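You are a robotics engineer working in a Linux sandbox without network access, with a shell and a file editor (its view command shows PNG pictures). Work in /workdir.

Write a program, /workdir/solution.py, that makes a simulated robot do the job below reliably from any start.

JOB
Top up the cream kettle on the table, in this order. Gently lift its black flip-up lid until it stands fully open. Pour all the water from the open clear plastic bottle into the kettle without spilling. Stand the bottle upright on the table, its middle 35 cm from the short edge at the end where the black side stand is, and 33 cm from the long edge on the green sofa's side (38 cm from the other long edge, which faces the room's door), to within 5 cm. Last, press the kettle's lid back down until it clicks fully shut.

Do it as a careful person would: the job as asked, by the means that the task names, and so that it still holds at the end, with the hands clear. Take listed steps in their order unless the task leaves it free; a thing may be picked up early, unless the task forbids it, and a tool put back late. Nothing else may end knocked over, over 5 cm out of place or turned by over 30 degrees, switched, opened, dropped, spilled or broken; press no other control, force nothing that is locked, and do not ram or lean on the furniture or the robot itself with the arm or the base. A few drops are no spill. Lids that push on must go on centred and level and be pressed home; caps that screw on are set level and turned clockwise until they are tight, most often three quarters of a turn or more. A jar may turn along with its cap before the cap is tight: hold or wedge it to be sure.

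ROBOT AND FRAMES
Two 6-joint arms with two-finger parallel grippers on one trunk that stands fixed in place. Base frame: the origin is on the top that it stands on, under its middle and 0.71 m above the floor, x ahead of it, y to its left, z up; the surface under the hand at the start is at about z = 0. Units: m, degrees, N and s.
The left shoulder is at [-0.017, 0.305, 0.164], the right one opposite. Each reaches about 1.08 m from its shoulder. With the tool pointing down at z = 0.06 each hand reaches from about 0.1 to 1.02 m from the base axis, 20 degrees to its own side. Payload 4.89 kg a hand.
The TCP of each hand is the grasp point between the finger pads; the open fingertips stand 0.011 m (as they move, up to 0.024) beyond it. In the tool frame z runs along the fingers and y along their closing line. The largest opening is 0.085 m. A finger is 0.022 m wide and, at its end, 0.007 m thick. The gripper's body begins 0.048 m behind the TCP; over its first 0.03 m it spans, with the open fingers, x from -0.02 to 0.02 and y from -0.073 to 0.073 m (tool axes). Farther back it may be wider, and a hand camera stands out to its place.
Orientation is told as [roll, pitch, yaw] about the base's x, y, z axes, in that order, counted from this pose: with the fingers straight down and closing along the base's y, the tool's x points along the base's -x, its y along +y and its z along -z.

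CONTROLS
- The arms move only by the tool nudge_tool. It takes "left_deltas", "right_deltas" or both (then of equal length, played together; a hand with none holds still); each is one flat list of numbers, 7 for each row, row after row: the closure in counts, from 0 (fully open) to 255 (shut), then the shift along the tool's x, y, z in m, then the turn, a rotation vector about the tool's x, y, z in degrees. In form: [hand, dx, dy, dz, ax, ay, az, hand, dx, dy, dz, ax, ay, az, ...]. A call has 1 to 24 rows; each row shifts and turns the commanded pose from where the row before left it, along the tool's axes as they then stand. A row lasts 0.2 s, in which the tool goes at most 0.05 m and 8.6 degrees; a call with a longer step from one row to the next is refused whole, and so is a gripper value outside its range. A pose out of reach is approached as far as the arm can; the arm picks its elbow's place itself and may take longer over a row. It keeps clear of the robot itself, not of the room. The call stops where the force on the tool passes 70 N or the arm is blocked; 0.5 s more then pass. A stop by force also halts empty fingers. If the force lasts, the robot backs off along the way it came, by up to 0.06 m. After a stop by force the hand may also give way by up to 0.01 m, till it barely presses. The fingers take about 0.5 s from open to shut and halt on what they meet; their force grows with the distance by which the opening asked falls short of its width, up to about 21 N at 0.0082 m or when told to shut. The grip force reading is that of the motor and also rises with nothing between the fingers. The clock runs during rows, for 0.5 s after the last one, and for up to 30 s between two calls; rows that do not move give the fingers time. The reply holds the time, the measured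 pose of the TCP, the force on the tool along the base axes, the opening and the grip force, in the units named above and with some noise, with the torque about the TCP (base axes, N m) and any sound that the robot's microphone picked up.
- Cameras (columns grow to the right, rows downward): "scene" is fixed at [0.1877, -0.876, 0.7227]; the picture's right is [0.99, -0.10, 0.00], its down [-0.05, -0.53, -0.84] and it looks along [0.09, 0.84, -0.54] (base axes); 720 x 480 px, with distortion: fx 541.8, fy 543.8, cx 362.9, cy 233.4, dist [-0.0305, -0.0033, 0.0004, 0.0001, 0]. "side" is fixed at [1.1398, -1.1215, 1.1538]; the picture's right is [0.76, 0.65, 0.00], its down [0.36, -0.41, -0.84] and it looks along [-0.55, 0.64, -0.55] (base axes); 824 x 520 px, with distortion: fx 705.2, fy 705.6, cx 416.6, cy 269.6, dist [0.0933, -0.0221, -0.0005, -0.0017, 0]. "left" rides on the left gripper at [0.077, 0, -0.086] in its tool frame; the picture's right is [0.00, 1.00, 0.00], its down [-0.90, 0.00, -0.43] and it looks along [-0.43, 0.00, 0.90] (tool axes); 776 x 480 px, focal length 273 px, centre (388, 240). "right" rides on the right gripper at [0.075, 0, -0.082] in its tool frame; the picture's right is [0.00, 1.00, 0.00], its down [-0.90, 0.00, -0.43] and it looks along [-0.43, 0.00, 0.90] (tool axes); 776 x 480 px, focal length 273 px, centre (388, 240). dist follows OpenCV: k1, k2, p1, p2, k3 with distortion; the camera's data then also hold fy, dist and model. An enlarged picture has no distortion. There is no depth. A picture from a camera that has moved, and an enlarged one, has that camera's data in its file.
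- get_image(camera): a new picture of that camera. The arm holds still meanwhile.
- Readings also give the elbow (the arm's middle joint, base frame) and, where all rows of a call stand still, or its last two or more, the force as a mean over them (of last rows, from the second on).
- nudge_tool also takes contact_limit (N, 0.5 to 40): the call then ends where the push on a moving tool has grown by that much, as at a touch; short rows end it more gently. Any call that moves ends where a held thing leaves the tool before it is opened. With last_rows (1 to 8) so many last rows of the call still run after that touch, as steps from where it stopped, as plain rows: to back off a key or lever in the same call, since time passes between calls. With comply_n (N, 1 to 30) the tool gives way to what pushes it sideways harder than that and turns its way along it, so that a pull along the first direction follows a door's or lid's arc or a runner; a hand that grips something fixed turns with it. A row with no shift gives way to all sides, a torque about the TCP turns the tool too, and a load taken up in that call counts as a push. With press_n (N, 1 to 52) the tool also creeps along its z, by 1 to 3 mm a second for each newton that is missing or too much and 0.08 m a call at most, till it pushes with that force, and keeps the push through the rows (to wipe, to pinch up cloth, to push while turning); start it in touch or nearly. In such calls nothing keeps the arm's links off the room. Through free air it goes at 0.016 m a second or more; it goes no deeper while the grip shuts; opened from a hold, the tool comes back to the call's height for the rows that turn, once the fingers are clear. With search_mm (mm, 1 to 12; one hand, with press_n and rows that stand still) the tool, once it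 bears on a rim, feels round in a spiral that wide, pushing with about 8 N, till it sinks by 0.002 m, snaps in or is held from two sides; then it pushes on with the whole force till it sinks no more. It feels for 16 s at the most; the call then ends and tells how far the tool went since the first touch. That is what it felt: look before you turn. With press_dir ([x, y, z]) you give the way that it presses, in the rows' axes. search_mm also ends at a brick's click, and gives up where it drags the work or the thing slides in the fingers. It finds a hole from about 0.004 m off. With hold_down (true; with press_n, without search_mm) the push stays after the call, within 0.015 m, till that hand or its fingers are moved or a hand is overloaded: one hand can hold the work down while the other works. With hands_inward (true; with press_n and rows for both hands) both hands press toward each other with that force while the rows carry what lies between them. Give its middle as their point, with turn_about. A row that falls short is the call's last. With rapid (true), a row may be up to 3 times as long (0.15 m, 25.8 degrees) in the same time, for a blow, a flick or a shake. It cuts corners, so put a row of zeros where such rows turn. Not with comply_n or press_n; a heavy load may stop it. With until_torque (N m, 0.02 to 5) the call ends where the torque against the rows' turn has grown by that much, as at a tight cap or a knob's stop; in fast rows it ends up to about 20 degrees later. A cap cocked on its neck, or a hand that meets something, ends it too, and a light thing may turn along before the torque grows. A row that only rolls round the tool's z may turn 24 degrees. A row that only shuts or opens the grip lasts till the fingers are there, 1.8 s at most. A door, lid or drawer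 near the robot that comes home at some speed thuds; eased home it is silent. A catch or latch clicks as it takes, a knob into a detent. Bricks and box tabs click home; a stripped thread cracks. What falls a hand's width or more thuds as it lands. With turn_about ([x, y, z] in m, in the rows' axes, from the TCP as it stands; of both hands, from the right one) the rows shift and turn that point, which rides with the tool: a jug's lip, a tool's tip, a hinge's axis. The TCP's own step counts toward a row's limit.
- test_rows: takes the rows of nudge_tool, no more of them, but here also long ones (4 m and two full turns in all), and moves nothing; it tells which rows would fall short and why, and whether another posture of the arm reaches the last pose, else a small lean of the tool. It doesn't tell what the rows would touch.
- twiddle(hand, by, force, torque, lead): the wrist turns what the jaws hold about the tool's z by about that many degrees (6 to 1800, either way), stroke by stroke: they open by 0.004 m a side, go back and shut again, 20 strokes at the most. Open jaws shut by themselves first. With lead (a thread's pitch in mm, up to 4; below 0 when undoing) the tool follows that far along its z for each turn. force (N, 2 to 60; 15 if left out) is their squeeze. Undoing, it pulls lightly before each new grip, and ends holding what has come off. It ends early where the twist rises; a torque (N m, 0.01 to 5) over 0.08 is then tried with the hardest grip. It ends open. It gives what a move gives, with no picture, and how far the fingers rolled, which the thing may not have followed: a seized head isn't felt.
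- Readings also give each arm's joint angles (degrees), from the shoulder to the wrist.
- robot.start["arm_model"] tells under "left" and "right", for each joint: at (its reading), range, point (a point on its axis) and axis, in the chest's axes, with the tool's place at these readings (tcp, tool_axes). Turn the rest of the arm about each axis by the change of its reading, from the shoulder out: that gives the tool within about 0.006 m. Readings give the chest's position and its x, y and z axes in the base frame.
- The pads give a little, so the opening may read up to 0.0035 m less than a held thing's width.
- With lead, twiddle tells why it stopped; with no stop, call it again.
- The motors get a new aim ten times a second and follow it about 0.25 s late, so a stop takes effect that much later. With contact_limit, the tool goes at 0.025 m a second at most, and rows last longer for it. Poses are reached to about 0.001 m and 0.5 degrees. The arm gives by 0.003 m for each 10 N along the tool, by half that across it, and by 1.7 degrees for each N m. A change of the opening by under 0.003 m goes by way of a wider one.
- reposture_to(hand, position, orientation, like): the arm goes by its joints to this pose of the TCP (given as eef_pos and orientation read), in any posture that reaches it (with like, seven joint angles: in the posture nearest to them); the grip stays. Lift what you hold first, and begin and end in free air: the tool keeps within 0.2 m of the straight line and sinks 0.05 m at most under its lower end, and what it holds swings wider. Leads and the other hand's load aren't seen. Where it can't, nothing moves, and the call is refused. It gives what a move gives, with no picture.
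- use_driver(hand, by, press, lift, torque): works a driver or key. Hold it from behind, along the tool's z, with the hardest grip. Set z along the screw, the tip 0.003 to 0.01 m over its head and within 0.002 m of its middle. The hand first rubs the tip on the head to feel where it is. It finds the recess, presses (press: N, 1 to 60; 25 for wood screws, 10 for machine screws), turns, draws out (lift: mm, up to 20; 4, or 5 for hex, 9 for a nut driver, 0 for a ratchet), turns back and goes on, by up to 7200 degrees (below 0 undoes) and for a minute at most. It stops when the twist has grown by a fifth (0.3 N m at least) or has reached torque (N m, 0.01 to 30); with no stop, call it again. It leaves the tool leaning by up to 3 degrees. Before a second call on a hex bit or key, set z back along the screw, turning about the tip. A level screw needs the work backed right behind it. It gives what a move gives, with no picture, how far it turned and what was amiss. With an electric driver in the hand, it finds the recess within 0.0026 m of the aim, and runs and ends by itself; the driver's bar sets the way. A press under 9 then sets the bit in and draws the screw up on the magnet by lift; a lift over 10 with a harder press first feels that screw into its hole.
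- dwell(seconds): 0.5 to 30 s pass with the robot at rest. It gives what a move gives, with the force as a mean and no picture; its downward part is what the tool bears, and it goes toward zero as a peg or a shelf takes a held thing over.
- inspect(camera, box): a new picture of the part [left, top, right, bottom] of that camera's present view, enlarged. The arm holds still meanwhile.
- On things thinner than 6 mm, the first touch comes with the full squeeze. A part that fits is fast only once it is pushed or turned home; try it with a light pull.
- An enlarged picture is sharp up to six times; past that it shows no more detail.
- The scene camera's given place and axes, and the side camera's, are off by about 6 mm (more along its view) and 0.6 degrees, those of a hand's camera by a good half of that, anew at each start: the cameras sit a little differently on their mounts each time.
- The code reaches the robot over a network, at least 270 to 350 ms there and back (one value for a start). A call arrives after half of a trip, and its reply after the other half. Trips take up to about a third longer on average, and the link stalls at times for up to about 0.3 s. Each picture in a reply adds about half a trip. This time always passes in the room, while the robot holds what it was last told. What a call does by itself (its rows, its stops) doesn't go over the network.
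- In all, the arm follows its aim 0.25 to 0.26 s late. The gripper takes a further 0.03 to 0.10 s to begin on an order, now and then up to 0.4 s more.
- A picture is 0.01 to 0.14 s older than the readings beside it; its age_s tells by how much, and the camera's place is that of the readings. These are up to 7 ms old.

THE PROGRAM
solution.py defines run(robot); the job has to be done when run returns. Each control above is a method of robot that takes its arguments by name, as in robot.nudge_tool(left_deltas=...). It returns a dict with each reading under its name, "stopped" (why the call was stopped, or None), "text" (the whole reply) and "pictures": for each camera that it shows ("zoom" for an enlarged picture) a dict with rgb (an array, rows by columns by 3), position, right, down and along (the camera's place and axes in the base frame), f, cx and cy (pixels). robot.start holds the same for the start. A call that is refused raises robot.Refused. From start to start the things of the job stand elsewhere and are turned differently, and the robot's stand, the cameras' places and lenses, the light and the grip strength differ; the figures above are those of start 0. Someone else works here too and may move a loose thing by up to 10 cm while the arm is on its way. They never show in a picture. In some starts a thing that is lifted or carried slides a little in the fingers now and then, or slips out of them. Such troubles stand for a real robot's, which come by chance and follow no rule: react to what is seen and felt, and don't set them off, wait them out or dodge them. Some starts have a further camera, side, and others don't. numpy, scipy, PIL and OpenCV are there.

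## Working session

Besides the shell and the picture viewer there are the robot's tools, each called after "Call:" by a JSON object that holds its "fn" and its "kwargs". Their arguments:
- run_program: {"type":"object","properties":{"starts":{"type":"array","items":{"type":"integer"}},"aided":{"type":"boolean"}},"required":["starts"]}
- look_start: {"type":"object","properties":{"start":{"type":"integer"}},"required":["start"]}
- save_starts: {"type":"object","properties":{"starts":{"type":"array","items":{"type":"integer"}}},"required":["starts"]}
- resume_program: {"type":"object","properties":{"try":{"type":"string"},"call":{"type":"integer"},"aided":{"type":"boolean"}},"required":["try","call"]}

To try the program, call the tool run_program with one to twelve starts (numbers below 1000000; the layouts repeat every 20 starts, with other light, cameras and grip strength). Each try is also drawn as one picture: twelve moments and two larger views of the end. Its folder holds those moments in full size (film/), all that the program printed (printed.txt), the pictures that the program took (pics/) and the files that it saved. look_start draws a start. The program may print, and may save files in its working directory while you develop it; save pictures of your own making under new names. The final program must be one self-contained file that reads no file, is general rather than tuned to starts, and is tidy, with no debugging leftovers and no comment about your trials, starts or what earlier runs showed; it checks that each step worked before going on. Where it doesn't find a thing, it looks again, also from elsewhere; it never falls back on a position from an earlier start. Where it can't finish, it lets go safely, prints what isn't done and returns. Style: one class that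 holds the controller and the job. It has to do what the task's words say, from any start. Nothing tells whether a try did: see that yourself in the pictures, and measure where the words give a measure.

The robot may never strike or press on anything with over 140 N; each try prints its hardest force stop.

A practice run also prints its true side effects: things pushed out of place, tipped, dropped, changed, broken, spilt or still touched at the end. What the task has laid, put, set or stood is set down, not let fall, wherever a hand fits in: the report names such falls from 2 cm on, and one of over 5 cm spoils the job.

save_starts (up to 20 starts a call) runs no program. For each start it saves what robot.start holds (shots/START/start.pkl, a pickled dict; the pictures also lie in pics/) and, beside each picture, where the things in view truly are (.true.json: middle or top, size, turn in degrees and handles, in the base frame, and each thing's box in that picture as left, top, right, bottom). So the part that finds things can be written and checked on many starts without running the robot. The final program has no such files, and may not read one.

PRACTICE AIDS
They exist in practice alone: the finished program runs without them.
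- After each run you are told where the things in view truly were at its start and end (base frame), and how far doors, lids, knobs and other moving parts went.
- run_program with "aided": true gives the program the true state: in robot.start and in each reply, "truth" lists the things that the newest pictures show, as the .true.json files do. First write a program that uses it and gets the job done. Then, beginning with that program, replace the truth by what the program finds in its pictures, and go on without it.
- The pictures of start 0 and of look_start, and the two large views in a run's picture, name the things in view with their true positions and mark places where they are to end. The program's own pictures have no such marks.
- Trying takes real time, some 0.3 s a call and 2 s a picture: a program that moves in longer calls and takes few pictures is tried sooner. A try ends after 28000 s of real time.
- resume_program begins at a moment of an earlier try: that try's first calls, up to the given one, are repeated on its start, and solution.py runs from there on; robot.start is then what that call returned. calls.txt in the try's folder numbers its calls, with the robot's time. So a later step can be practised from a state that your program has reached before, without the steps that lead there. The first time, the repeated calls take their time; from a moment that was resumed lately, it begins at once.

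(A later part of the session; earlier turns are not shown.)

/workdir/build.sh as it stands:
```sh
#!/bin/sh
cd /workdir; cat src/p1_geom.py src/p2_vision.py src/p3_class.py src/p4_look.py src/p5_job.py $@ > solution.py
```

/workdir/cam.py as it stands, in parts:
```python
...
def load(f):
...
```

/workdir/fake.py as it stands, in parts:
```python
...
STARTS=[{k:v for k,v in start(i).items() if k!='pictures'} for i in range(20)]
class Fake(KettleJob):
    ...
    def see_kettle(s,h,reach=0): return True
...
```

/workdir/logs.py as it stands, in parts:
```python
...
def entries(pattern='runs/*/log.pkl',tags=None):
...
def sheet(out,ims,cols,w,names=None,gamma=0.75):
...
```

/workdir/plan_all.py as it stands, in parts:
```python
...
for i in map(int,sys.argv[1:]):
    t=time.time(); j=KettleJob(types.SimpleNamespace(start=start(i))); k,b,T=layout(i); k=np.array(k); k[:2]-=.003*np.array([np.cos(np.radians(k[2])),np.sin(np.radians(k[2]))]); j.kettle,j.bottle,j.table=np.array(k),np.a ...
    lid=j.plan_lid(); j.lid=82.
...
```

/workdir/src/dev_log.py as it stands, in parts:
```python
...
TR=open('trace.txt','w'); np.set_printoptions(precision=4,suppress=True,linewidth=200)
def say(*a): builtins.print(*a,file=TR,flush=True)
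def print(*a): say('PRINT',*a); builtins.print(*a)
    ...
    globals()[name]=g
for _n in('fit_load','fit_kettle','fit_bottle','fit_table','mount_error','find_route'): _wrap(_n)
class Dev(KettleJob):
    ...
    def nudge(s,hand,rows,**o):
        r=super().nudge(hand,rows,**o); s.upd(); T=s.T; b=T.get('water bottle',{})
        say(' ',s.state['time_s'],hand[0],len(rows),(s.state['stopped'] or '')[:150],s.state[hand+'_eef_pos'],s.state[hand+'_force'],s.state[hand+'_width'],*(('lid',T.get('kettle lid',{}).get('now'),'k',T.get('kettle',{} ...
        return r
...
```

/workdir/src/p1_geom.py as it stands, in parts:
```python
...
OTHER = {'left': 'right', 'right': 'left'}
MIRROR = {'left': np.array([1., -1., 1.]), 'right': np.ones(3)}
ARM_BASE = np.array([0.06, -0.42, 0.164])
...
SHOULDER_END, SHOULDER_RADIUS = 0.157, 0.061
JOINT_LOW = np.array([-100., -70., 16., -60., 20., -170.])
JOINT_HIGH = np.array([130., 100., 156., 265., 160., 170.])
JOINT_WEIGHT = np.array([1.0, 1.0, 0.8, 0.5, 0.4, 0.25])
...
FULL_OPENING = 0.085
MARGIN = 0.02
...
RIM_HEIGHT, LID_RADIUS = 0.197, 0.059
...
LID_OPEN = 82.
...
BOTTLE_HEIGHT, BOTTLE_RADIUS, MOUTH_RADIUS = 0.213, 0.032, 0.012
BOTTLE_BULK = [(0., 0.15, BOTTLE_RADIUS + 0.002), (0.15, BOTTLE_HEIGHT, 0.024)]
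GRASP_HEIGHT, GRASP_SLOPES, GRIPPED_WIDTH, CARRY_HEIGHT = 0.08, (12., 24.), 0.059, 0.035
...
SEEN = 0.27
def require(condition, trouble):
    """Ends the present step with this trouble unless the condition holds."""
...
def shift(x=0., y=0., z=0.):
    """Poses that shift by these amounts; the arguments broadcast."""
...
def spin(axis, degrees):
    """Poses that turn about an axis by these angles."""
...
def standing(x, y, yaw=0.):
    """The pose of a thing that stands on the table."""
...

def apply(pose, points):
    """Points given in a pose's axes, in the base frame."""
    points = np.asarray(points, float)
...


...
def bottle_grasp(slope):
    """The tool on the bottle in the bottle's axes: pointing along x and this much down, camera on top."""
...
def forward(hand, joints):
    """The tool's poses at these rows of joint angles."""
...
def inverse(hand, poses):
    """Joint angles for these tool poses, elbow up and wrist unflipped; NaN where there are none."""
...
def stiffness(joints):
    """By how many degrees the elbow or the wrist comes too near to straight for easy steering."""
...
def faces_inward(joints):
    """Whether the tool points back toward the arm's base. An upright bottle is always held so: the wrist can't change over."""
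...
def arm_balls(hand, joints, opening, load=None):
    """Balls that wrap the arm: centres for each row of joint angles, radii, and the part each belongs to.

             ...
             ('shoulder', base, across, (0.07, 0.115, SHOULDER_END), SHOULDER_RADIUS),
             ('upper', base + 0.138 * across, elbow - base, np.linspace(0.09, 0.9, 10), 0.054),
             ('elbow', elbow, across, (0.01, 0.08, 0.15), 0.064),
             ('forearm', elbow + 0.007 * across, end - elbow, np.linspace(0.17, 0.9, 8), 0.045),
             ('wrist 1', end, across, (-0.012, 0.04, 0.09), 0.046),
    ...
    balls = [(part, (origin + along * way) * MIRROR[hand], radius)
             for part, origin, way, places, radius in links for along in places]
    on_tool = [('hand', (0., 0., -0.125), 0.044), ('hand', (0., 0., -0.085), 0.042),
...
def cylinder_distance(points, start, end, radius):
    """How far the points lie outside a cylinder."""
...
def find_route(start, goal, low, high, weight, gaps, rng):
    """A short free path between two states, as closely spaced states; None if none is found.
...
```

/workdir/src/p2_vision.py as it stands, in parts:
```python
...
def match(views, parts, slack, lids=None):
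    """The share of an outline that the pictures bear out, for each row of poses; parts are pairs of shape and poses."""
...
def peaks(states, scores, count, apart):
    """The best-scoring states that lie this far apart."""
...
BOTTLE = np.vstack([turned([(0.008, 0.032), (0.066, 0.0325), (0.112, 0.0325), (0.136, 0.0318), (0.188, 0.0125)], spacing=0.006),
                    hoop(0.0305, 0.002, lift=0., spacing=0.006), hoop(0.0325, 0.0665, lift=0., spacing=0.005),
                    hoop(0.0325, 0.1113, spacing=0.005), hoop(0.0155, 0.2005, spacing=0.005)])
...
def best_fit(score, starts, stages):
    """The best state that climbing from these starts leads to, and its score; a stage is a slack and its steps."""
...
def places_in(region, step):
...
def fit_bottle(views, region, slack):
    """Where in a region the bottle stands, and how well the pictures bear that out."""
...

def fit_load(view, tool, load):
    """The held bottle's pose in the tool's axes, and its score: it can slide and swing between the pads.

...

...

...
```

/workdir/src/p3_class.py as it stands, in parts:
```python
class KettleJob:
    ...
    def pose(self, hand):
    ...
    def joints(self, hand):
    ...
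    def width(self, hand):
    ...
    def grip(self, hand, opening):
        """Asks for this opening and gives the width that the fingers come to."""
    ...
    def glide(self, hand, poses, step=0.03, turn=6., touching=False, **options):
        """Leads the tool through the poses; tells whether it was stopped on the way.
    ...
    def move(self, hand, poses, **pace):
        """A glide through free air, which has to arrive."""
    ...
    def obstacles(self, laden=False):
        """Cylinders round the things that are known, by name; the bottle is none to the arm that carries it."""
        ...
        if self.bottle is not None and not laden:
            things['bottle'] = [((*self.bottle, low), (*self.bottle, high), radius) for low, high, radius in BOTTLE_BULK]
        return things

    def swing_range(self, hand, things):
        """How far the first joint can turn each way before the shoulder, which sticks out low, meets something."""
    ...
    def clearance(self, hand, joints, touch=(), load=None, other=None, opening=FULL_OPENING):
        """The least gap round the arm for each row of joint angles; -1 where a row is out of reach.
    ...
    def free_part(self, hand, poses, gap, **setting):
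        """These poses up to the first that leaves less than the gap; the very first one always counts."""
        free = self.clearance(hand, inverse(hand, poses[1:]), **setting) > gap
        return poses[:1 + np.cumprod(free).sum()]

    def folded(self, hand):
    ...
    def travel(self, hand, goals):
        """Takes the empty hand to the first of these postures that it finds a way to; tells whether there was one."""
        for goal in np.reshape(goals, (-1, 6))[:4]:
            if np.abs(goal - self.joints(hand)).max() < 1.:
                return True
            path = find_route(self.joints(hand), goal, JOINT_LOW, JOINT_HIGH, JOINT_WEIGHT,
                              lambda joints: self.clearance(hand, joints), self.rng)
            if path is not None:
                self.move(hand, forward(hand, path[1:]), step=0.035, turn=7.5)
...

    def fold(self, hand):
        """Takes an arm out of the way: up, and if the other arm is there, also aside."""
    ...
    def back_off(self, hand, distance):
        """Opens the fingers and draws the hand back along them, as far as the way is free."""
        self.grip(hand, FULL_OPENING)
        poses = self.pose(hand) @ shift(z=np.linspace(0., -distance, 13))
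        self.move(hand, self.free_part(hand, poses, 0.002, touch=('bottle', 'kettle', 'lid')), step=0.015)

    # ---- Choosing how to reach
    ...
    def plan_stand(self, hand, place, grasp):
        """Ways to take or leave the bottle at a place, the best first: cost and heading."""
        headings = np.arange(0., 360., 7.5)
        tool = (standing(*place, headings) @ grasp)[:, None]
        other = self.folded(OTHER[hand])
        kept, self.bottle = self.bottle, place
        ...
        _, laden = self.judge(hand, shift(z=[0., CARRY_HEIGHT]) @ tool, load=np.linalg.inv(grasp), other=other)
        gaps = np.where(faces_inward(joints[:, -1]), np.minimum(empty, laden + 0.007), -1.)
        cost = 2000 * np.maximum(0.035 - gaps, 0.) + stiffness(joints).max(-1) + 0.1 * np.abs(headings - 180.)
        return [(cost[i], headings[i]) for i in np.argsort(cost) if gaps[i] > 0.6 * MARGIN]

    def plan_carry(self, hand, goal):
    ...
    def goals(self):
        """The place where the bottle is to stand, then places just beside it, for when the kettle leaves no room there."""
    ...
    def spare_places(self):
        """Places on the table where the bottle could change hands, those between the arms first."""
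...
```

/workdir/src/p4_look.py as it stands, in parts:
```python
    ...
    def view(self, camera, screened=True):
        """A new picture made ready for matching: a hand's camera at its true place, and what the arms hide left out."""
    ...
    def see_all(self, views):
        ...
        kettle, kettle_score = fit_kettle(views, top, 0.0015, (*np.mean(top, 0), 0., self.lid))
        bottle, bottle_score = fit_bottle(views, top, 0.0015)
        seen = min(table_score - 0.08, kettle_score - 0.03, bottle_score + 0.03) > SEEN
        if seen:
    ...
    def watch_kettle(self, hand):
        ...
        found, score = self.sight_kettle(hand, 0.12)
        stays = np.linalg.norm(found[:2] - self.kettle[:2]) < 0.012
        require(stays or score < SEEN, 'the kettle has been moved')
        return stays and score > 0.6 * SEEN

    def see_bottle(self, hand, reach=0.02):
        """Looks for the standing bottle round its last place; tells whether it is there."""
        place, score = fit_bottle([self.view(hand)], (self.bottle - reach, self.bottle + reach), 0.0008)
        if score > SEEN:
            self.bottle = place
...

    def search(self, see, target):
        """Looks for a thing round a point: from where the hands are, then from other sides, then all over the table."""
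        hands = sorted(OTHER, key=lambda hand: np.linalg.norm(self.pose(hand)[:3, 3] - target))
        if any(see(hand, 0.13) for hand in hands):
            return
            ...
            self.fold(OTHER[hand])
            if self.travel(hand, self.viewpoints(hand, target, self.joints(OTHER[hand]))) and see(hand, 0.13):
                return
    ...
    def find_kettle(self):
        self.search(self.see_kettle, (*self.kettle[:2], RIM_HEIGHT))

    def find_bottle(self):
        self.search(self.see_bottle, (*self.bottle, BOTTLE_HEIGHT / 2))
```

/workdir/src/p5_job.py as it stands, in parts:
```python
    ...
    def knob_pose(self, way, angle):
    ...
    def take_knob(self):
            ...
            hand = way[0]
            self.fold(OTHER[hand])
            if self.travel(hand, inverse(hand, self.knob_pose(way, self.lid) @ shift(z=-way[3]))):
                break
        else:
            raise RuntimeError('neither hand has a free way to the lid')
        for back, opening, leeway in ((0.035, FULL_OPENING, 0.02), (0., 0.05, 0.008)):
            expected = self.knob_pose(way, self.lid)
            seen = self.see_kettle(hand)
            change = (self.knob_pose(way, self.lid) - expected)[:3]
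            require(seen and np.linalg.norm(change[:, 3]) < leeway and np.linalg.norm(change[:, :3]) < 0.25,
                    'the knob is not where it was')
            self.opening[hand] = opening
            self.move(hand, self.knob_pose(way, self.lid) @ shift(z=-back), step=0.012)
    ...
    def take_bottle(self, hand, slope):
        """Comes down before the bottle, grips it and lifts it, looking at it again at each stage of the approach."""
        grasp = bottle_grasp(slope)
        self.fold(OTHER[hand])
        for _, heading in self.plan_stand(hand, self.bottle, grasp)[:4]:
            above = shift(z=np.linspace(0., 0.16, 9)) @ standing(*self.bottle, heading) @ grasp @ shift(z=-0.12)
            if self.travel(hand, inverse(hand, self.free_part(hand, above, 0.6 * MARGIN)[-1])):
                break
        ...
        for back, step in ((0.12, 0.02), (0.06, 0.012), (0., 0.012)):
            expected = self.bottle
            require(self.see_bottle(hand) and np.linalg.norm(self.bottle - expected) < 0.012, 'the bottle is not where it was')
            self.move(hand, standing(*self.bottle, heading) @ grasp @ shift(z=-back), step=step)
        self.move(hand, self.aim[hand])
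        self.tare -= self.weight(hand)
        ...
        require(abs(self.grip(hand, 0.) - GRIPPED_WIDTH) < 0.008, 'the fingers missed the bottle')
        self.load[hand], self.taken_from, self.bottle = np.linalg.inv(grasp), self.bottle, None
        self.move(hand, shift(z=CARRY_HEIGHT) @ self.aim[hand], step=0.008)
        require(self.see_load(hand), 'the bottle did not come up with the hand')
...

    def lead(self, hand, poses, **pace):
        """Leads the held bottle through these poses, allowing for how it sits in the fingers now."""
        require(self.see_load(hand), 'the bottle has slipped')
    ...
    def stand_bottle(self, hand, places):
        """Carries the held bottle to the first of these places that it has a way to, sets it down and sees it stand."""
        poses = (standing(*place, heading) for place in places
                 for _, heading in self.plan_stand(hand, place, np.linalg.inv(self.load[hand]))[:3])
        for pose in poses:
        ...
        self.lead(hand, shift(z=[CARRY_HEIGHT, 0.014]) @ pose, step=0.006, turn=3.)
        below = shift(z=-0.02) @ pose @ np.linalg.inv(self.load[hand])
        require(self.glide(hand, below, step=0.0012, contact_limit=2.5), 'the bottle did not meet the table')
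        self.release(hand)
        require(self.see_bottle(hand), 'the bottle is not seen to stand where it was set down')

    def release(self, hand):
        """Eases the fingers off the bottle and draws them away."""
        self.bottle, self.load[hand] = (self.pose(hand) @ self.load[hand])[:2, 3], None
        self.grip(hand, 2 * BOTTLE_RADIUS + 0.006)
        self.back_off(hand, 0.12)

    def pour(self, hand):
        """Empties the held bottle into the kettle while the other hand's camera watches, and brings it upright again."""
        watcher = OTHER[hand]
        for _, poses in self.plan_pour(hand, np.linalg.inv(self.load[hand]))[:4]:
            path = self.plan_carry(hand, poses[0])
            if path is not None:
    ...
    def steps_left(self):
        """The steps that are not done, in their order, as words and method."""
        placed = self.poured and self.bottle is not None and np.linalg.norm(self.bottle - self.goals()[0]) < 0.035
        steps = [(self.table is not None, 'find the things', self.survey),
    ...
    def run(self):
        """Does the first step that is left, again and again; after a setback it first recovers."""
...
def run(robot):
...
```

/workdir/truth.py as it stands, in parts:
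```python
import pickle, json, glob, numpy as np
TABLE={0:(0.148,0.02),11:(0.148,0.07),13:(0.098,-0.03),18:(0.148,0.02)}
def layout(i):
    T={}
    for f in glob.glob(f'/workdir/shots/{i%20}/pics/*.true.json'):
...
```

View /workdir/runs/010_start57/film.png

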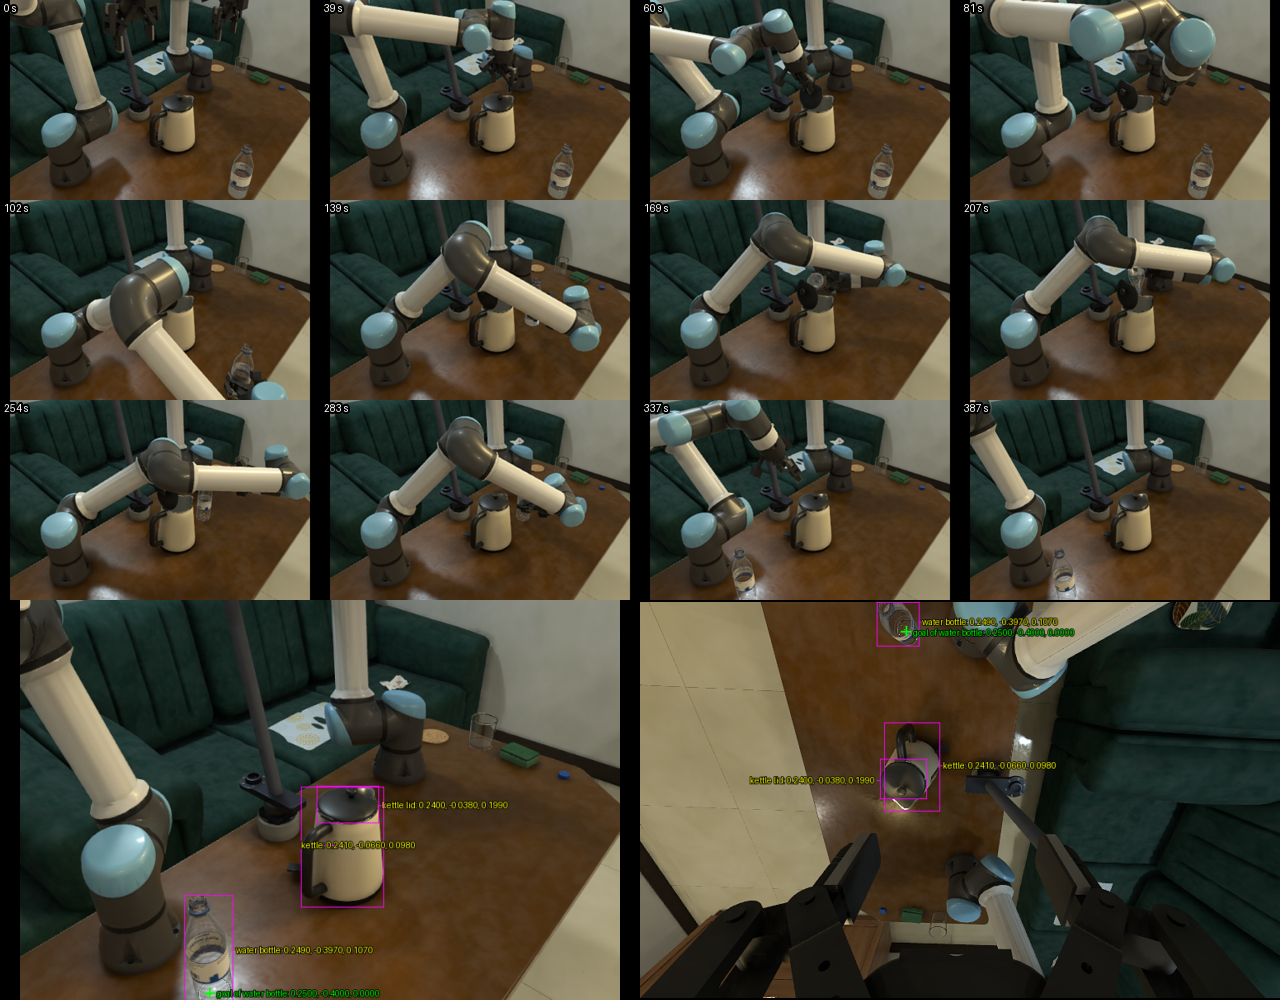

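```bash
cd /workdir && export OMP_NUM_THREADS=1; cat > t24.py <<'E'
from fake import *
from logs import *
E=list(entries('runs/010_start57/log.pkl'))
j=Fake(STARTS[0],(0,0,0),(0,0),(0,0,0))
def report(q,hand='right'):
    c,r,p=arm_balls(hand,q,.085); ob=j.obstacles(); best=[]
    for n in('kettle','lid'):
        for k,cy in enumerate(ob[n]):
            d=cylinder_distance(c[0],*cy)-r; i=np.argmin(d); best.append((round(d[i]*1e3,1),n,k,str(p[i]),i,c[0,i].round(3)))
    return sorted(best,key=lambda b:b[0])[:2]
for i in(29,30,32,35,36):
    e=E[i]; j.table=e['known'][0]; j.kettle=np.array([.2545,-.029,260.]); j.lid=82.
    q=np.delete(e['state']['right_joint angles'],2); print(i,q,report(q))
a,b=[np.delete(E[i]['state']['right_joint angles'],2) for i in(30,32)]
for t in np.linspace(0,1,6): print(t,report(a+t*(b-a))[0])
a,b=[np.delete(E[i]['state']['right_joint angles'],2) for i in(32,35)]
for t in np.linspace(0,1,6): print(t,report(a+t*(b-a))[0])
sheet('s57.png',[E[i]['pic']['rgb'] for i in(30,32,33,34)],2,776,[E[i]['id'] for i in(30,32,33,34)])
E
python3 t24.py; grep -n "leant\|thud" runs/010_start57/calls.txt | head; grep -l "leant" runs/*/trace.txt; ls runs/010_start57/film
```

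```text
29 [58.4 46.2 60.2 29.3 76.7  2.8] [(np.float64(20.0), 'kettle', 4, 'hand', np.int64(42), array([0.215, 0.072, 0.206])), (np.float64(22.6), 'kettle', 3, 'hand', np.int64(42), array([0.215, 0.072, 0.206]))]
30 [45.6 51.6 48.7 26.5 49.8 10.7] [(np.float64(51.7), 'lid', 0, 'upper', np.int64(16), array([ 0.171, -0.109,  0.402])), (np.float64(68.7), 'kettle', 4, 'hand', np.int64(42), array([0.294, 0.136, 0.219]))]
32 [43.2 57.6 35.5 19.  52.1  9.8] [(np.float64(8.0), 'lid', 0, 'upper', np.int64(16), array([ 0.201, -0.098,  0.369])), (np.float64(30.1), 'lid', 1, 'upper', np.int64(15), array([ 0.177, -0.12 ,  0.348]))]
35 [37.2 46.  42.2 30.2 49.9 22.1] [(np.float64(76.4), 'lid', 0, 'upper', np.int64(15), array([ 0.174, -0.16 ,  0.403])), (np.float64(86.4), 'lid', 1, 'upper', np.int64(14), array([ 0.152, -0.177,  0.377]))]
36 [37.3 50.1 58.4 50.4 49.8 22. ] [(np.float64(53.0), 'lid', 0, 'upper', np.int64(15), array([ 0.186, -0.15 ,  0.385])), (np.float64(62.8), 'lid', 1, 'upper', np.int64(15), array([ 0.186, -0.15 ,  0.385]))]
0.0 (np.float64(51.7), 'lid', 0, 'upper', np.int64(16), array([ 0.171, -0.109,  0.402]))
0.2 (np.float64(42.9), 'lid', 0, 'upper', np.int64(16), array([ 0.177, -0.107,  0.395]))
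0.4 (np.float64(34.1), 'lid', 0, 'upper', np.int64(16), array([ 0.183, -0.104,  0.389]))
0.6000000000000001 (np.float64(25.3), 'lid', 0, 'upper', np.int64(16), array([ 0.189, -0.102,  0.382]))
0.8 (np.float64(16.6), 'lid', 0, 'upper', np.int64(16), array([ 0.195, -0.1  ,  0.376]))
1.0 (np.float64(8.0), 'lid', 0, 'upper', np.int64(16), array([ 0.201, -0.098,  0.369]))
0.0 (np.float64(8.0), 'lid', 0, 'upper', np.int64(16), array([ 0.201, -0.098,  0.369]))
0.2 (np.float64(22.1), 'lid', 0, 'upper', np.int64(16), array([ 0.201, -0.107,  0.382]))
0.4 (np.float64(36.5), 'lid', 0, 'upper', np.int64(16), array([ 0.201, -0.116,  0.394]))
0.6000000000000001 (np.float64(50.8), 'lid', 0, 'upper', np.int64(15), array([ 0.177, -0.144,  0.382]))
0.8 (np.float64(63.6), 'lid', 0, 'upper', np.int64(15), array([ 0.176, -0.152,  0.393]))
1.0 (np.float64(76.4), 'lid', 0, 'upper', np.int64(15), array([ 0.174, -0.16 ,  0.403]))
runs/005_start4/trace.txt
runs/010_start57/trace.txt
00_0s.png
01_39s.png
02_60s.png
03_81s.png
04_102s.png
05_139s.png
06_169s.png
07_207s.png
08_254s.png
09_283s.png
10_337s.png
11_387s.png
```

View /workdir/v/s57.png

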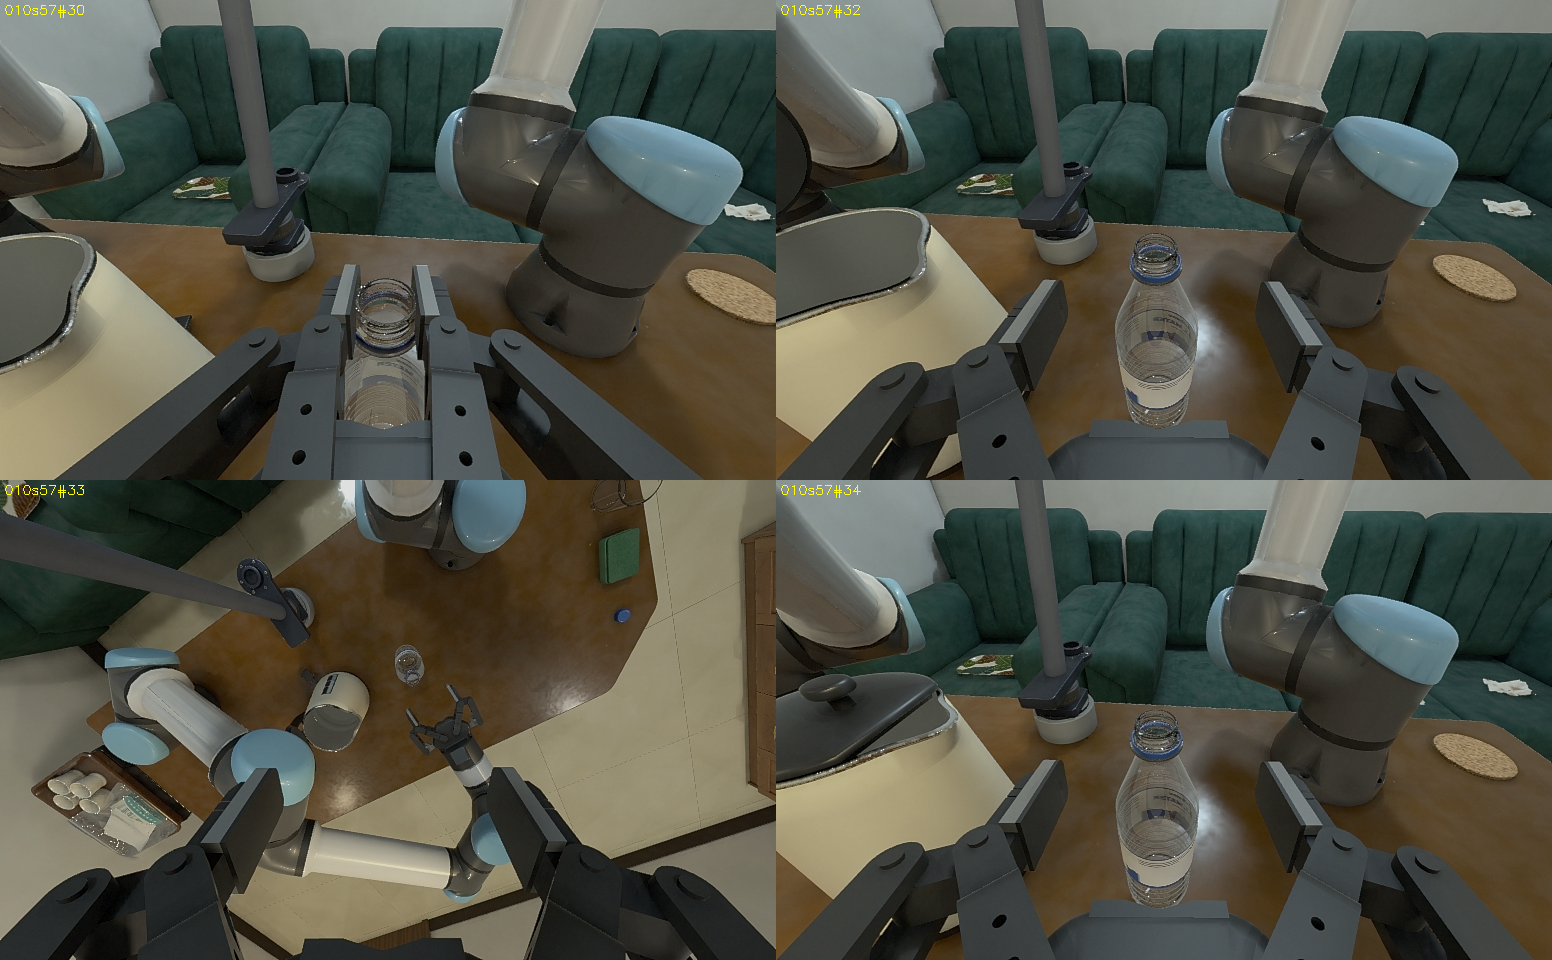

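```bash
cd /workdir && export OMP_NUM_THREADS=1; cp -r src src_run010; python3 - <<'E'
def sub(f,a,b):
    s=open(f).read(); assert s.count(a)==1,(f,a,s.count(a)); open(f,'w').write(s.replace(a,b))
G='src/p1_geom.py'; V='src/p2_vision.py'; L='src/p4_look.py'; C='src/p3_class.py'; J='src/p5_job.py'
sub(G,"np.linspace(0.09, 0.9, 10), 0.054)","np.linspace(0.08, 0.92, 12), 0.064)")
sub(G,"np.linspace(0.17, 0.9, 8), 0.045)","np.linspace(0.13, 0.9, 9), np.linspace(0.058, 0.045, 9))")
sub(G,"('elbow', elbow, across, (0.01, 0.08, 0.15), 0.064)","('elbow', elbow, across, (0.01, 0.057, 0.104, 0.15), 0.066)")
sub(G,'''             for part, origin, way, places, radius in links for along in places]''','''             for part, origin, way, places, radii in links for along, radius in np.broadcast(places, radii)]''')
sub(G,'''def apply(pose, points):''','''def resting(x, y, heading=None):
    """The bottle's pose on the table: standing or, with a heading, lying with its mouth that way and its x down."""
    if heading is None:
        return standing(x, y)
    return standing(x, y, heading) @ shift(-GRASP_HEIGHT, 0., BOTTLE_RADIUS) @ spin(Y, 90.)


def near(a, b, distance):
    """Whether two poses lie within this distance and ten degrees of each other."""
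    return np.linalg.norm((a - b)[:3, 3]) < distance and np.linalg.norm((a - b)[:3, :3]) < 0.25


def apply(pose, points):''')
sub(V,'''def fit_load(''','''def fit_fallen(views, region, slack):
    """Where in a region the bottle lies on its side, its heading, and how well the pictures bear them out."""
    def score(states, slack, shape=BOTTLE):
        return match(views, [(shape, resting(*states.T))], slack)

    states = np.array([(*place, heading) for place in places_in(region, 0.012) for heading in range(0, 360, 10)])
    starts = peaks(states, score(states, 0.004, BOTTLE[::2]), 12, (0.025, 0.025, 25.))
    return best_fit(score, starts, [(0.003, (0.005, 0.005, 4.)), (slack, (0.002, 0.002, 1.5))])


def fit_load(''')
sub(C,'''            things['bottle'] = [((*self.bottle, low), (*self.bottle, high), radius) for low, high, radius in BOTTLE_BULK]
''','''            bottle = resting(*self.bottle)
            things['bottle'] = [(apply(bottle, low * Z), apply(bottle, high * Z), radius) for low, high, radius in BOTTLE_BULK]
''')
sub(C,'''        """These poses up to the first that leaves less than the gap; the very first one always counts."""
        free = self.clearance(hand, inverse(hand, poses[1:]), **setting) > gap
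        return poses[:1 + np.cumprod(free).sum()]
''','''        """These poses up to the first that leaves less than the gap, and less than the very first one does."""
        gaps = self.clearance(hand, inverse(hand, poses), **setting)
        return poses[:1 + np.cumprod(gaps[1:] > np.clip(gaps[0] - 0.001, 0., gap)).sum()]
''')
sub(C,'''        """Takes the empty hand to the first of these postures that it finds a way to; tells whether there was one."""
        for goal in np.reshape(goals, (-1, 6))[:4]:
            if np.abs(goal - self.joints(hand)).max() < 1.:
                return True
            path = find_route(self.joints(hand), goal, JOINT_LOW, JOINT_HIGH, JOINT_WEIGHT,
                              lambda joints: self.clearance(hand, joints), self.rng)
''','''        """Takes the hand to the first of these postures that it finds a way to; tells whether there was one.

        A held bottle stays clear of the table on the way, and its mouth above its foot.
        """
        def gaps(joints):
            least = self.clearance(hand, joints, load=self.load[hand])
            if self.load[hand] is None:
                return least
            foot, mouth = apply(forward(hand, joints) @ self.load[hand], [0. * Z, BOTTLE_HEIGHT * Z])[..., 2].T
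            return np.min([least, foot - BOTTLE_RADIUS, MARGIN + mouth - foot], 0)

        for goal in np.reshape(goals, (-1, 6))[:4]:
            if np.abs(goal - self.joints(hand)).max() < 1.:
                return True
            path = find_route(self.joints(hand), goal, JOINT_LOW, JOINT_HIGH, JOINT_WEIGHT, gaps, self.rng)
''')
sub(C,'''        """Opens the fingers and draws the hand back along them, as far as the way is free."""
        self.grip(hand, FULL_OPENING)
        poses = self.pose(hand) @ shift(z=np.linspace(0., -distance, 13))
        self.move(hand, self.free_part(hand, poses, 0.002, touch=('bottle', 'kettle', 'lid')), step=0.015)
''','''        """Opens the fingers and draws the hand back along them as far as there is room, rising if that gives more."""
        self.grip(hand, FULL_OPENING)
        along = np.linspace(0., distance, 13)
        ways = [self.free_part(hand, shift(z=rise * along) @ self.pose(hand) @ shift(z=-along), 0.6 * MARGIN,
                               touch=('bottle', 'kettle', 'lid')) for rise in (0., 0.5, 1.2)]
        self.move(hand, max(ways, key=len), step=0.015)
''')
sub(C,'''        """Ways to take or leave the bottle at a place, the best first: cost and heading."""
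        headings = np.arange(0., 360., 7.5)
        tool = (standing(*place, headings) @ grasp)[:, None]
''','''        """Ways to take or leave the bottle at a place, the best first: cost and the hand's turn about the bottle."""
        fallen = len(place) > 2
        turns = np.zeros(1) if fallen else np.arange(0., 360., 7.5)
        tool = (resting(*place) @ spin(Z, turns) @ grasp)[:, None]
''')
sub(C,'''        gaps = np.where(faces_inward(joints[:, -1]), np.minimum(empty, laden + 0.007), -1.)
        cost = 2000 * np.maximum(0.035 - gaps, 0.) + stiffness(joints).max(-1) + 0.1 * np.abs(headings - 180.)
        return [(cost[i], headings[i]) for i in np.argsort(cost) if gaps[i] > 0.6 * MARGIN]
''','''        gaps = np.where(fallen | faces_inward(joints[:, -1]), np.minimum(empty, laden + 0.007), -1.)
        cost = 2000 * np.maximum(0.035 - gaps, 0.) + stiffness(joints).max(-1) + 0.1 * np.abs(turns - 180.)
        return [(cost[i], turns[i]) for i in np.argsort(cost) if gaps[i] > 0.5 * MARGIN]
''')
sub(L,'''        bottle, bottle_score = fit_bottle(views, top, 0.0015)
''','''        bottle, bottle_score = self.sight_bottle(views, top, 0.0015)
''')
sub(L,'''        stays = np.linalg.norm(found[:2] - self.kettle[:2]) < 0.012
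        require(stays or score < SEEN, 'the kettle has been moved')
''','''        stays = np.linalg.norm(found[:2] - self.kettle[:2]) < 0.012 and found[3] > 0.7 * LID_OPEN
        require(stays or score < SEEN, 'the kettle or its lid has been moved')
''')
sub(L,'''    def see_bottle(self, hand, reach=0.02):
        """Looks for the standing bottle round its last place; tells whether it is there."""
        place, score = fit_bottle([self.view(hand)], (self.bottle - reach, self.bottle + reach), 0.0008)
''','''    def sight_bottle(self, views, region, slack):
        """The bottle's place in a region and its score. Once handled it may lie on its side: then the place has a heading."""
        found = fit_bottle(views, region, slack)
        if self.taken_from is not None and found[1] < 1.3 * SEEN:
            found = max(found, fit_fallen(views, region, slack), key=lambda fit: fit[1])
        return found

    def see_bottle(self, hand, reach=0.02):
        """Looks for the bottle round its last place; tells whether it is there."""
        place, score = self.sight_bottle([self.view(hand)], (self.bottle[:2] - reach, self.bottle[:2] + reach), 0.0008)
''')
sub(L,'''    def search(self, see, target):
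''','''    def search(self, see, target, reach):
''')
sub(L,"any(see(hand, 0.13) for hand in hands)","any(see(hand, reach) for hand in hands)")
sub(L,"and see(hand, 0.13):","and see(hand, reach):")
sub(L,"(*self.kettle[:2], RIM_HEIGHT))\n\n    def find_bottle","(*self.kettle[:2], RIM_HEIGHT), 0.13)\n\n    def find_bottle")
sub(L,"(*self.bottle, BOTTLE_HEIGHT / 2))","(*self.bottle[:2], BOTTLE_HEIGHT / 2), 0.2)")
sub(J,'''            seen = self.see_kettle(hand)
            change = (self.knob_pose(way, self.lid) - expected)[:3]
            require(seen and np.linalg.norm(change[:, 3]) < leeway and np.linalg.norm(change[:, :3]) < 0.25,
                    'the knob is not where it was')
''','''            require(self.see_kettle(hand) and near(self.knob_pose(way, self.lid), expected, leeway), 'the knob is not where it was')
''')
sub(J,'''        grasp = bottle_grasp(slope)
        self.fold(OTHER[hand])
        for _, heading in self.plan_stand(hand, self.bottle, grasp)[:4]:
            above = shift(z=np.linspace(0., 0.16, 9)) @ standing(*self.bottle, heading) @ grasp @ shift(z=-0.12)
''','''        self.fold(OTHER[hand])
        for _, turn in self.plan_stand(hand, self.bottle, bottle_grasp(slope))[:4]:
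            grasp = spin(Z, turn) @ bottle_grasp(slope)
            above = shift(z=np.linspace(0., 0.16, 9)) @ resting(*self.bottle) @ grasp @ shift(z=-0.12)
''')
sub(J,'''            expected = self.bottle
            require(self.see_bottle(hand) and np.linalg.norm(self.bottle - expected) < 0.012, 'the bottle is not where it was')
            self.move(hand, standing(*self.bottle, heading) @ grasp @ shift(z=-back), step=step)
''','''            expected = resting(*self.bottle) @ grasp
            require(self.see_bottle(hand) and near(resting(*self.bottle) @ grasp, expected, 0.012), 'the bottle is not where it was')
            self.move(hand, resting(*self.bottle) @ grasp @ shift(z=-back), step=step)
''')
sub(J,'''        self.load[hand], self.taken_from, self.bottle = np.linalg.inv(grasp), self.bottle, None
''','''        self.load[hand], self.taken_from, self.bottle = np.linalg.inv(bottle_grasp(slope)), self.bottle[:2], None
''')
sub(J,'''    def lead(self, hand, poses, **pace):
''','''    def hold_upright(self, hand):
        """Turns the held bottle upright over a free place, unless it is upright already."""
        if (self.pose(hand) @ self.load[hand])[2, 2] < 0.9:
            grasp = np.linalg.inv(self.load[hand])
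            poses = [shift(z=0.09) @ standing(*place, turn) @ grasp for place in [self.taken_from, *self.spare_places()[:8]]
                     for _, turn in self.plan_stand(hand, place, grasp)[:1]]
            require(poses and self.travel(hand, inverse(hand, np.array(poses))), 'there is no free way to turn the bottle upright')

    def lead(self, hand, poses, **pace):
''')
sub(J,'''        poses = (standing(*place, heading) for place in places
                 for _, heading in self.plan_stand''','''        self.hold_upright(hand)
        poses = (standing(*place, turn) for place in places
                 for _, turn in self.plan_stand''')
sub(J,'''        below = shift(z=-0.02) @ pose @ np.linalg.inv(self.load[hand])
        require(self.glide(hand, below, step=0.0012, contact_limit=2.5), 'the bottle did not meet the table')
        self.release(hand)
        require(self.see_bottle(hand), 'the bottle is not seen to stand where it was set down')

    def release(self, hand):
        """Eases the fingers off the bottle and draws them away."""
''','''        self.release(hand)
        require(self.see_bottle(hand) and len(self.bottle) == 2, 'the bottle is not seen to stand where it was set down')

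    def release(self, hand):
        """Lowers what is in the fingers till it meets the table, eases them off it and draws them away."""
        if self.width(hand) > MOUTH_RADIUS:
            depth = (self.pose(hand) @ self.load[hand])[2, 3] + 0.02
            poses = self.free_part(hand, shift(z=np.linspace(0., -depth, 20)) @ self.pose(hand), 0., load=self.load[hand])
            require(self.glide(hand, poses[-1], step=0.0012, contact_limit=2.5), 'the bottle did not meet the table')
''')
sub(J,'''        watcher = OTHER[hand]
''','''        watcher = OTHER[hand]
        self.hold_upright(hand)
''')
sub(J,"self.poured and self.bottle is not None and np.linalg.norm(self.bottle - self.goals()[0]) < 0.035",
      "self.poured and self.bottle is not None and near(resting(*self.bottle), standing(*self.goals()[0]), 0.035)")
sub('src/dev_log.py',"'fit_bottle',","'fit_bottle','fit_fallen',")
sub('src/dev_log.py',"'stopped','head'))","'stopped','head','hardest'))")
E
sed -i 's/^    j.kettle,j.bottle,j.table=/XX/' plan_all.py; cat > fake_real.py <<'E'
from fake import *
for i in eval(sys.argv[1]):
    K,B,T=layout(i); K=np.array(K); K[:2]-=.003*np.array([np.cos(np.radians(K[2])),np.sin(np.radians(K[2]))])
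    j=Fake(STARTS[i],K,B,T); t=time.time(); f=io.StringIO()
    with contextlib.redirect_stdout(f):
        try: j.run()
        except ValueError as e: print('CRASH',e)
    L=f.getvalue().splitlines()
    print(i,K,''.join(j.info),'rows',j.rows,'gap',round(j.worst*1e3),f'{time.time()-t:.0f}s',L[-1][:60] if not L[-1].startswith('Done') else 'ok',len(L)-1,sorted(set(L[:-1])) or '',np.round((j.bottle-j.goals()[0])*1e3),flush=True)
E
(timeout 560 python3 fake_real.py "range(0,20,2)" > o0.txt 2>&1 &  timeout 560 python3 fake_real.py "range(1,20,2)" > o1.txt 2>&1; wait); cat o0.txt o1.txt | cut -c1-250
```

```text
0 [  0.171   0.02  -58.   ] r rows 684 gap 15 31s ok 0  [0. 0.]
2 [ 0.115  0.124 23.   ] r rows 667 gap 12 13s ok 0  [0. 0.]
4 [ 0.196 -0.017 27.   ] r rows 656 gap 14 15s ok 0  [0. 0.]
6 [ 0.188 -0.162 20.   ] r rows 697 gap -1000 56s ok 0  [-0. -0.]
8 [   0.263   -0.175 -176.   ] r rows 644 gap 21 32s ok 0  [0. 0.]
10 [ 0.222  0.048 55.   ] r rows 636 gap 20 15s ok 0  [0. 0.]
12 [  0.254   0.262 -74.   ] r rows 722 gap 16 13s ok 0  [-0.  0.]
14 [ 0.44   0.063 97.   ] r rows 652 gap 16 14s ok 0  [0. 0.]
16 [   0.32    -0.056 -143.   ] r rows 619 gap 21 16s ok 0  [0. 0.]
18 [   0.307   -0.03  -135.   ] r rows 614 gap 20 15s ok 0  [0. 0.]
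1 [ 0.253 -0.075 42.   ] r rows 641 gap 21 13s ok 0  [0. 0.]
3 [ 0.183 -0.191 69.   ] r rows 608 gap 13 14s ok 0  [ 0. -0.]
5 [  0.226  -0.124 124.   ] r rows 640 gap 21 12s ok 0  [ 0. -0.]
7 [ 0.175 -0.16  95.   ] r rows 608 gap 17 14s ok 0  [-0.  0.]
9 [  0.223  -0.045 -24.   ] r rows 652 gap 19 34s ok 0  [0. 0.]
11 [  0.201   0.032 -26.   ] r rows 687 gap 21 34s ok 0  [0. 0.]
13 [   0.151   -0.008 -144.   ] r rows 654 gap 21 20s ok 0  [0. 0.]
15 [  0.203  -0.173 175.   ] l rows 651 gap -1000 23s ok 0  [ 0. -0.]
17 [   0.255   -0.029 -100.   ] r rows 669 gap 21 40s ok 0  [0. 0.]
19 [ 0.271 -0.093 61.   ] r rows 637 gap 20 12s ok 0  [0. 0.]
```

```bash
cd /workdir && export OMP_NUM_THREADS=1; cat > t25.py <<'E'
from fake import *
import traceback
class F(Fake):
    def nudge(s,hand,rows,**o):
        before=s.joints(hand); s.worst=1; r=super().nudge(hand,rows,**o)
        if s.worst<.011:
            ob=s.obstacles(s.load[hand] is not None)
            sh=lambda q:round(1e3*(min(cylinder_distance((ARM_BASE+apply(spin(Z,q),SHOULDER_END*Y))*MIRROR[hand],*c) for n in('kettle','lid','bottle') for c in ob.get(n,()))-SHOULDER_RADIUS),1)
            print(round(s.worst*1e3),hand,[f.name for f in traceback.extract_stack()[-6:-1]],before.round(1),s.joints(hand).round(1),np.round(s.swing_range(hand,ob),1),sh(before[0]),sh(s.joints(hand)[0]))
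        return r
for i in eval(sys.argv[1]):
    K,B,T=layout(i); K=np.array(K); K[:2]-=.003*np.array([np.cos(np.radians(K[2])),np.sin(np.radians(K[2]))])
    F(STARTS[i],K,B,T).run()
E
(timeout 560 python3 t25.py "[6]" > o0.txt 2>&1 &  timeout 560 python3 t25.py "[15]" > o1.txt 2>&1; wait); cat o0.txt o1.txt | cut -c1-250
```

```text
-1000 right ['open_lid', 'take_knob', 'travel', 'move', 'glide'] [-20.  -22.1  68.1  15.7 100.4 -17.2] [ 36.7 -35.  116.7  81.7  90.   16.7] [-14.  130.5] 3.3 116.7
Done: the water is in the kettle, the bottle stands at its place and the lid is shut.
-1000 right ['open_lid', 'take_knob', 'travel', 'move', 'glide'] [-24.1 -22.3  64.4  16.5 100.9 -21.6] [ 30.1 -32.9 115.8  83.   90.   35.1] [-16.5 130.5] 0.2 81.3
Done: the water is in the kettle, the bottle stands at its place and the lid is shut.
```

```bash
cd /workdir && export OMP_NUM_THREADS=1; python3 - <<'E'
from truth import layout
open('src/dev_layouts.py','w').write('LAY='+repr([(*layout(i)[0][:2],*layout(i)[1]) for i in range(20)])+'\n')
E
cat > src/dev_fault.py <<'E'

class Faulty(Dev):
    F=(); closure=None
    def fault(s,name):
        if name in s.F: s.F.remove(name); print('FAULT',name,s.state['time_s']); return True
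    def off(s,d): a=s.frng.uniform(0,6.28); return d*np.array([np.cos(a),np.sin(a)])
    def survey(s):
        first=s.table is None; super().survey()
        if first:
            i=int(np.argmin(np.linalg.norm(np.array(LAY)-[*s.kettle[:2],*s.bottle],axis=1))); s.F=list(FAULTS.get(i,())); s.frng=np.random.default_rng(i+SALT); print('layout',i,s.F)
            if s.fault('k1'): s.kettle=s.kettle+[*s.off(.07),20.]
    def empty_bottle(s):
        if s.fault('b1'): s.bottle=s.bottle+s.off(.09)
        if s.fault('k2'): s.kettle=s.kettle+[*s.off(.035),0.]
        super().empty_bottle()
    def shut_lid(s):
        if s.fault('k3'): s.kettle=s.kettle+[*s.off(.08),-15.]
        super().shut_lid()
    def nudge(s,hand,rows,**o):
        if s.closure is None: return super().nudge(hand,rows,**o)
        k,s.closure=s.closure,None; real=s.robot
        class R:
            def nudge_tool(_,**a):
                f=a[hand+'_deltas']
                for i in range(k,min(k+2,len(rows))): f[7*i]=20
                return real.nudge_tool(**a)
        s.robot=R()
        try: return super().nudge(hand,rows,**o)
        finally: s.robot=real
    def carry(s,hand,poses,watcher=None):
        if not s.poured and s.fault('slipfull'): s.closure=3
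        if s.poured and s.fault('slipempty'): s.closure=5
        if s.poured and s.fault('topple'):
            n=int(len(poses)*s.frng.uniform(.55,.8)); super().carry(hand,poses[:n]); P=s.pose(hand)@s.load[hand]
            low=shift(z=.015-P[2,3])@P; G=np.linalg.inv(s.load[hand]); s.move(hand,low@G,step=.01)
            s.move(hand,low@shift(x=.032)@spin(Y,np.linspace(0,28,5))@shift(x=-.032)@G,step=.01,turn=3.); s.closure=0; s.nudge(hand,np.zeros((2,6))); s.grip(hand,FULL_OPENING); s.grip(hand,0.)
            require(False,'dev toppled')
        super().carry(hand,poses,watcher)
    def stand_bottle(s,hand,places):
        if s.poured and s.fault('misplace'): places=[places[0]+[.09,.02]]+list(places)
        super().stand_bottle(hand,places)
def run(robot):
    j=Faulty(robot)
    try: j.run()
    except Exception: traceback.print_exc(file=TR); builtins.print(traceback.format_exc()[-300:])
    say('END',j.state['time_s'],round(time.process_time()),'goal',j.table is not None and j.goals()[0]); pickle.dump(j.log,open('log.pkl','wb'))
E
cat > src/dev_plan.py <<'E'
SALT=0
FAULTS={1:['k1','topple'],2:['b1','slipempty'],4:['slipfull','k3'],5:['k2','misplace'],9:['b1','topple'],10:['k2','slipempty']}
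E
./build.sh src/dev_log.py src/dev_layouts.py src/dev_plan.py src/dev_fault.py; python3 -c "import ast;ast.parse(open('solution.py').read())"
```

```text
(no output)
```

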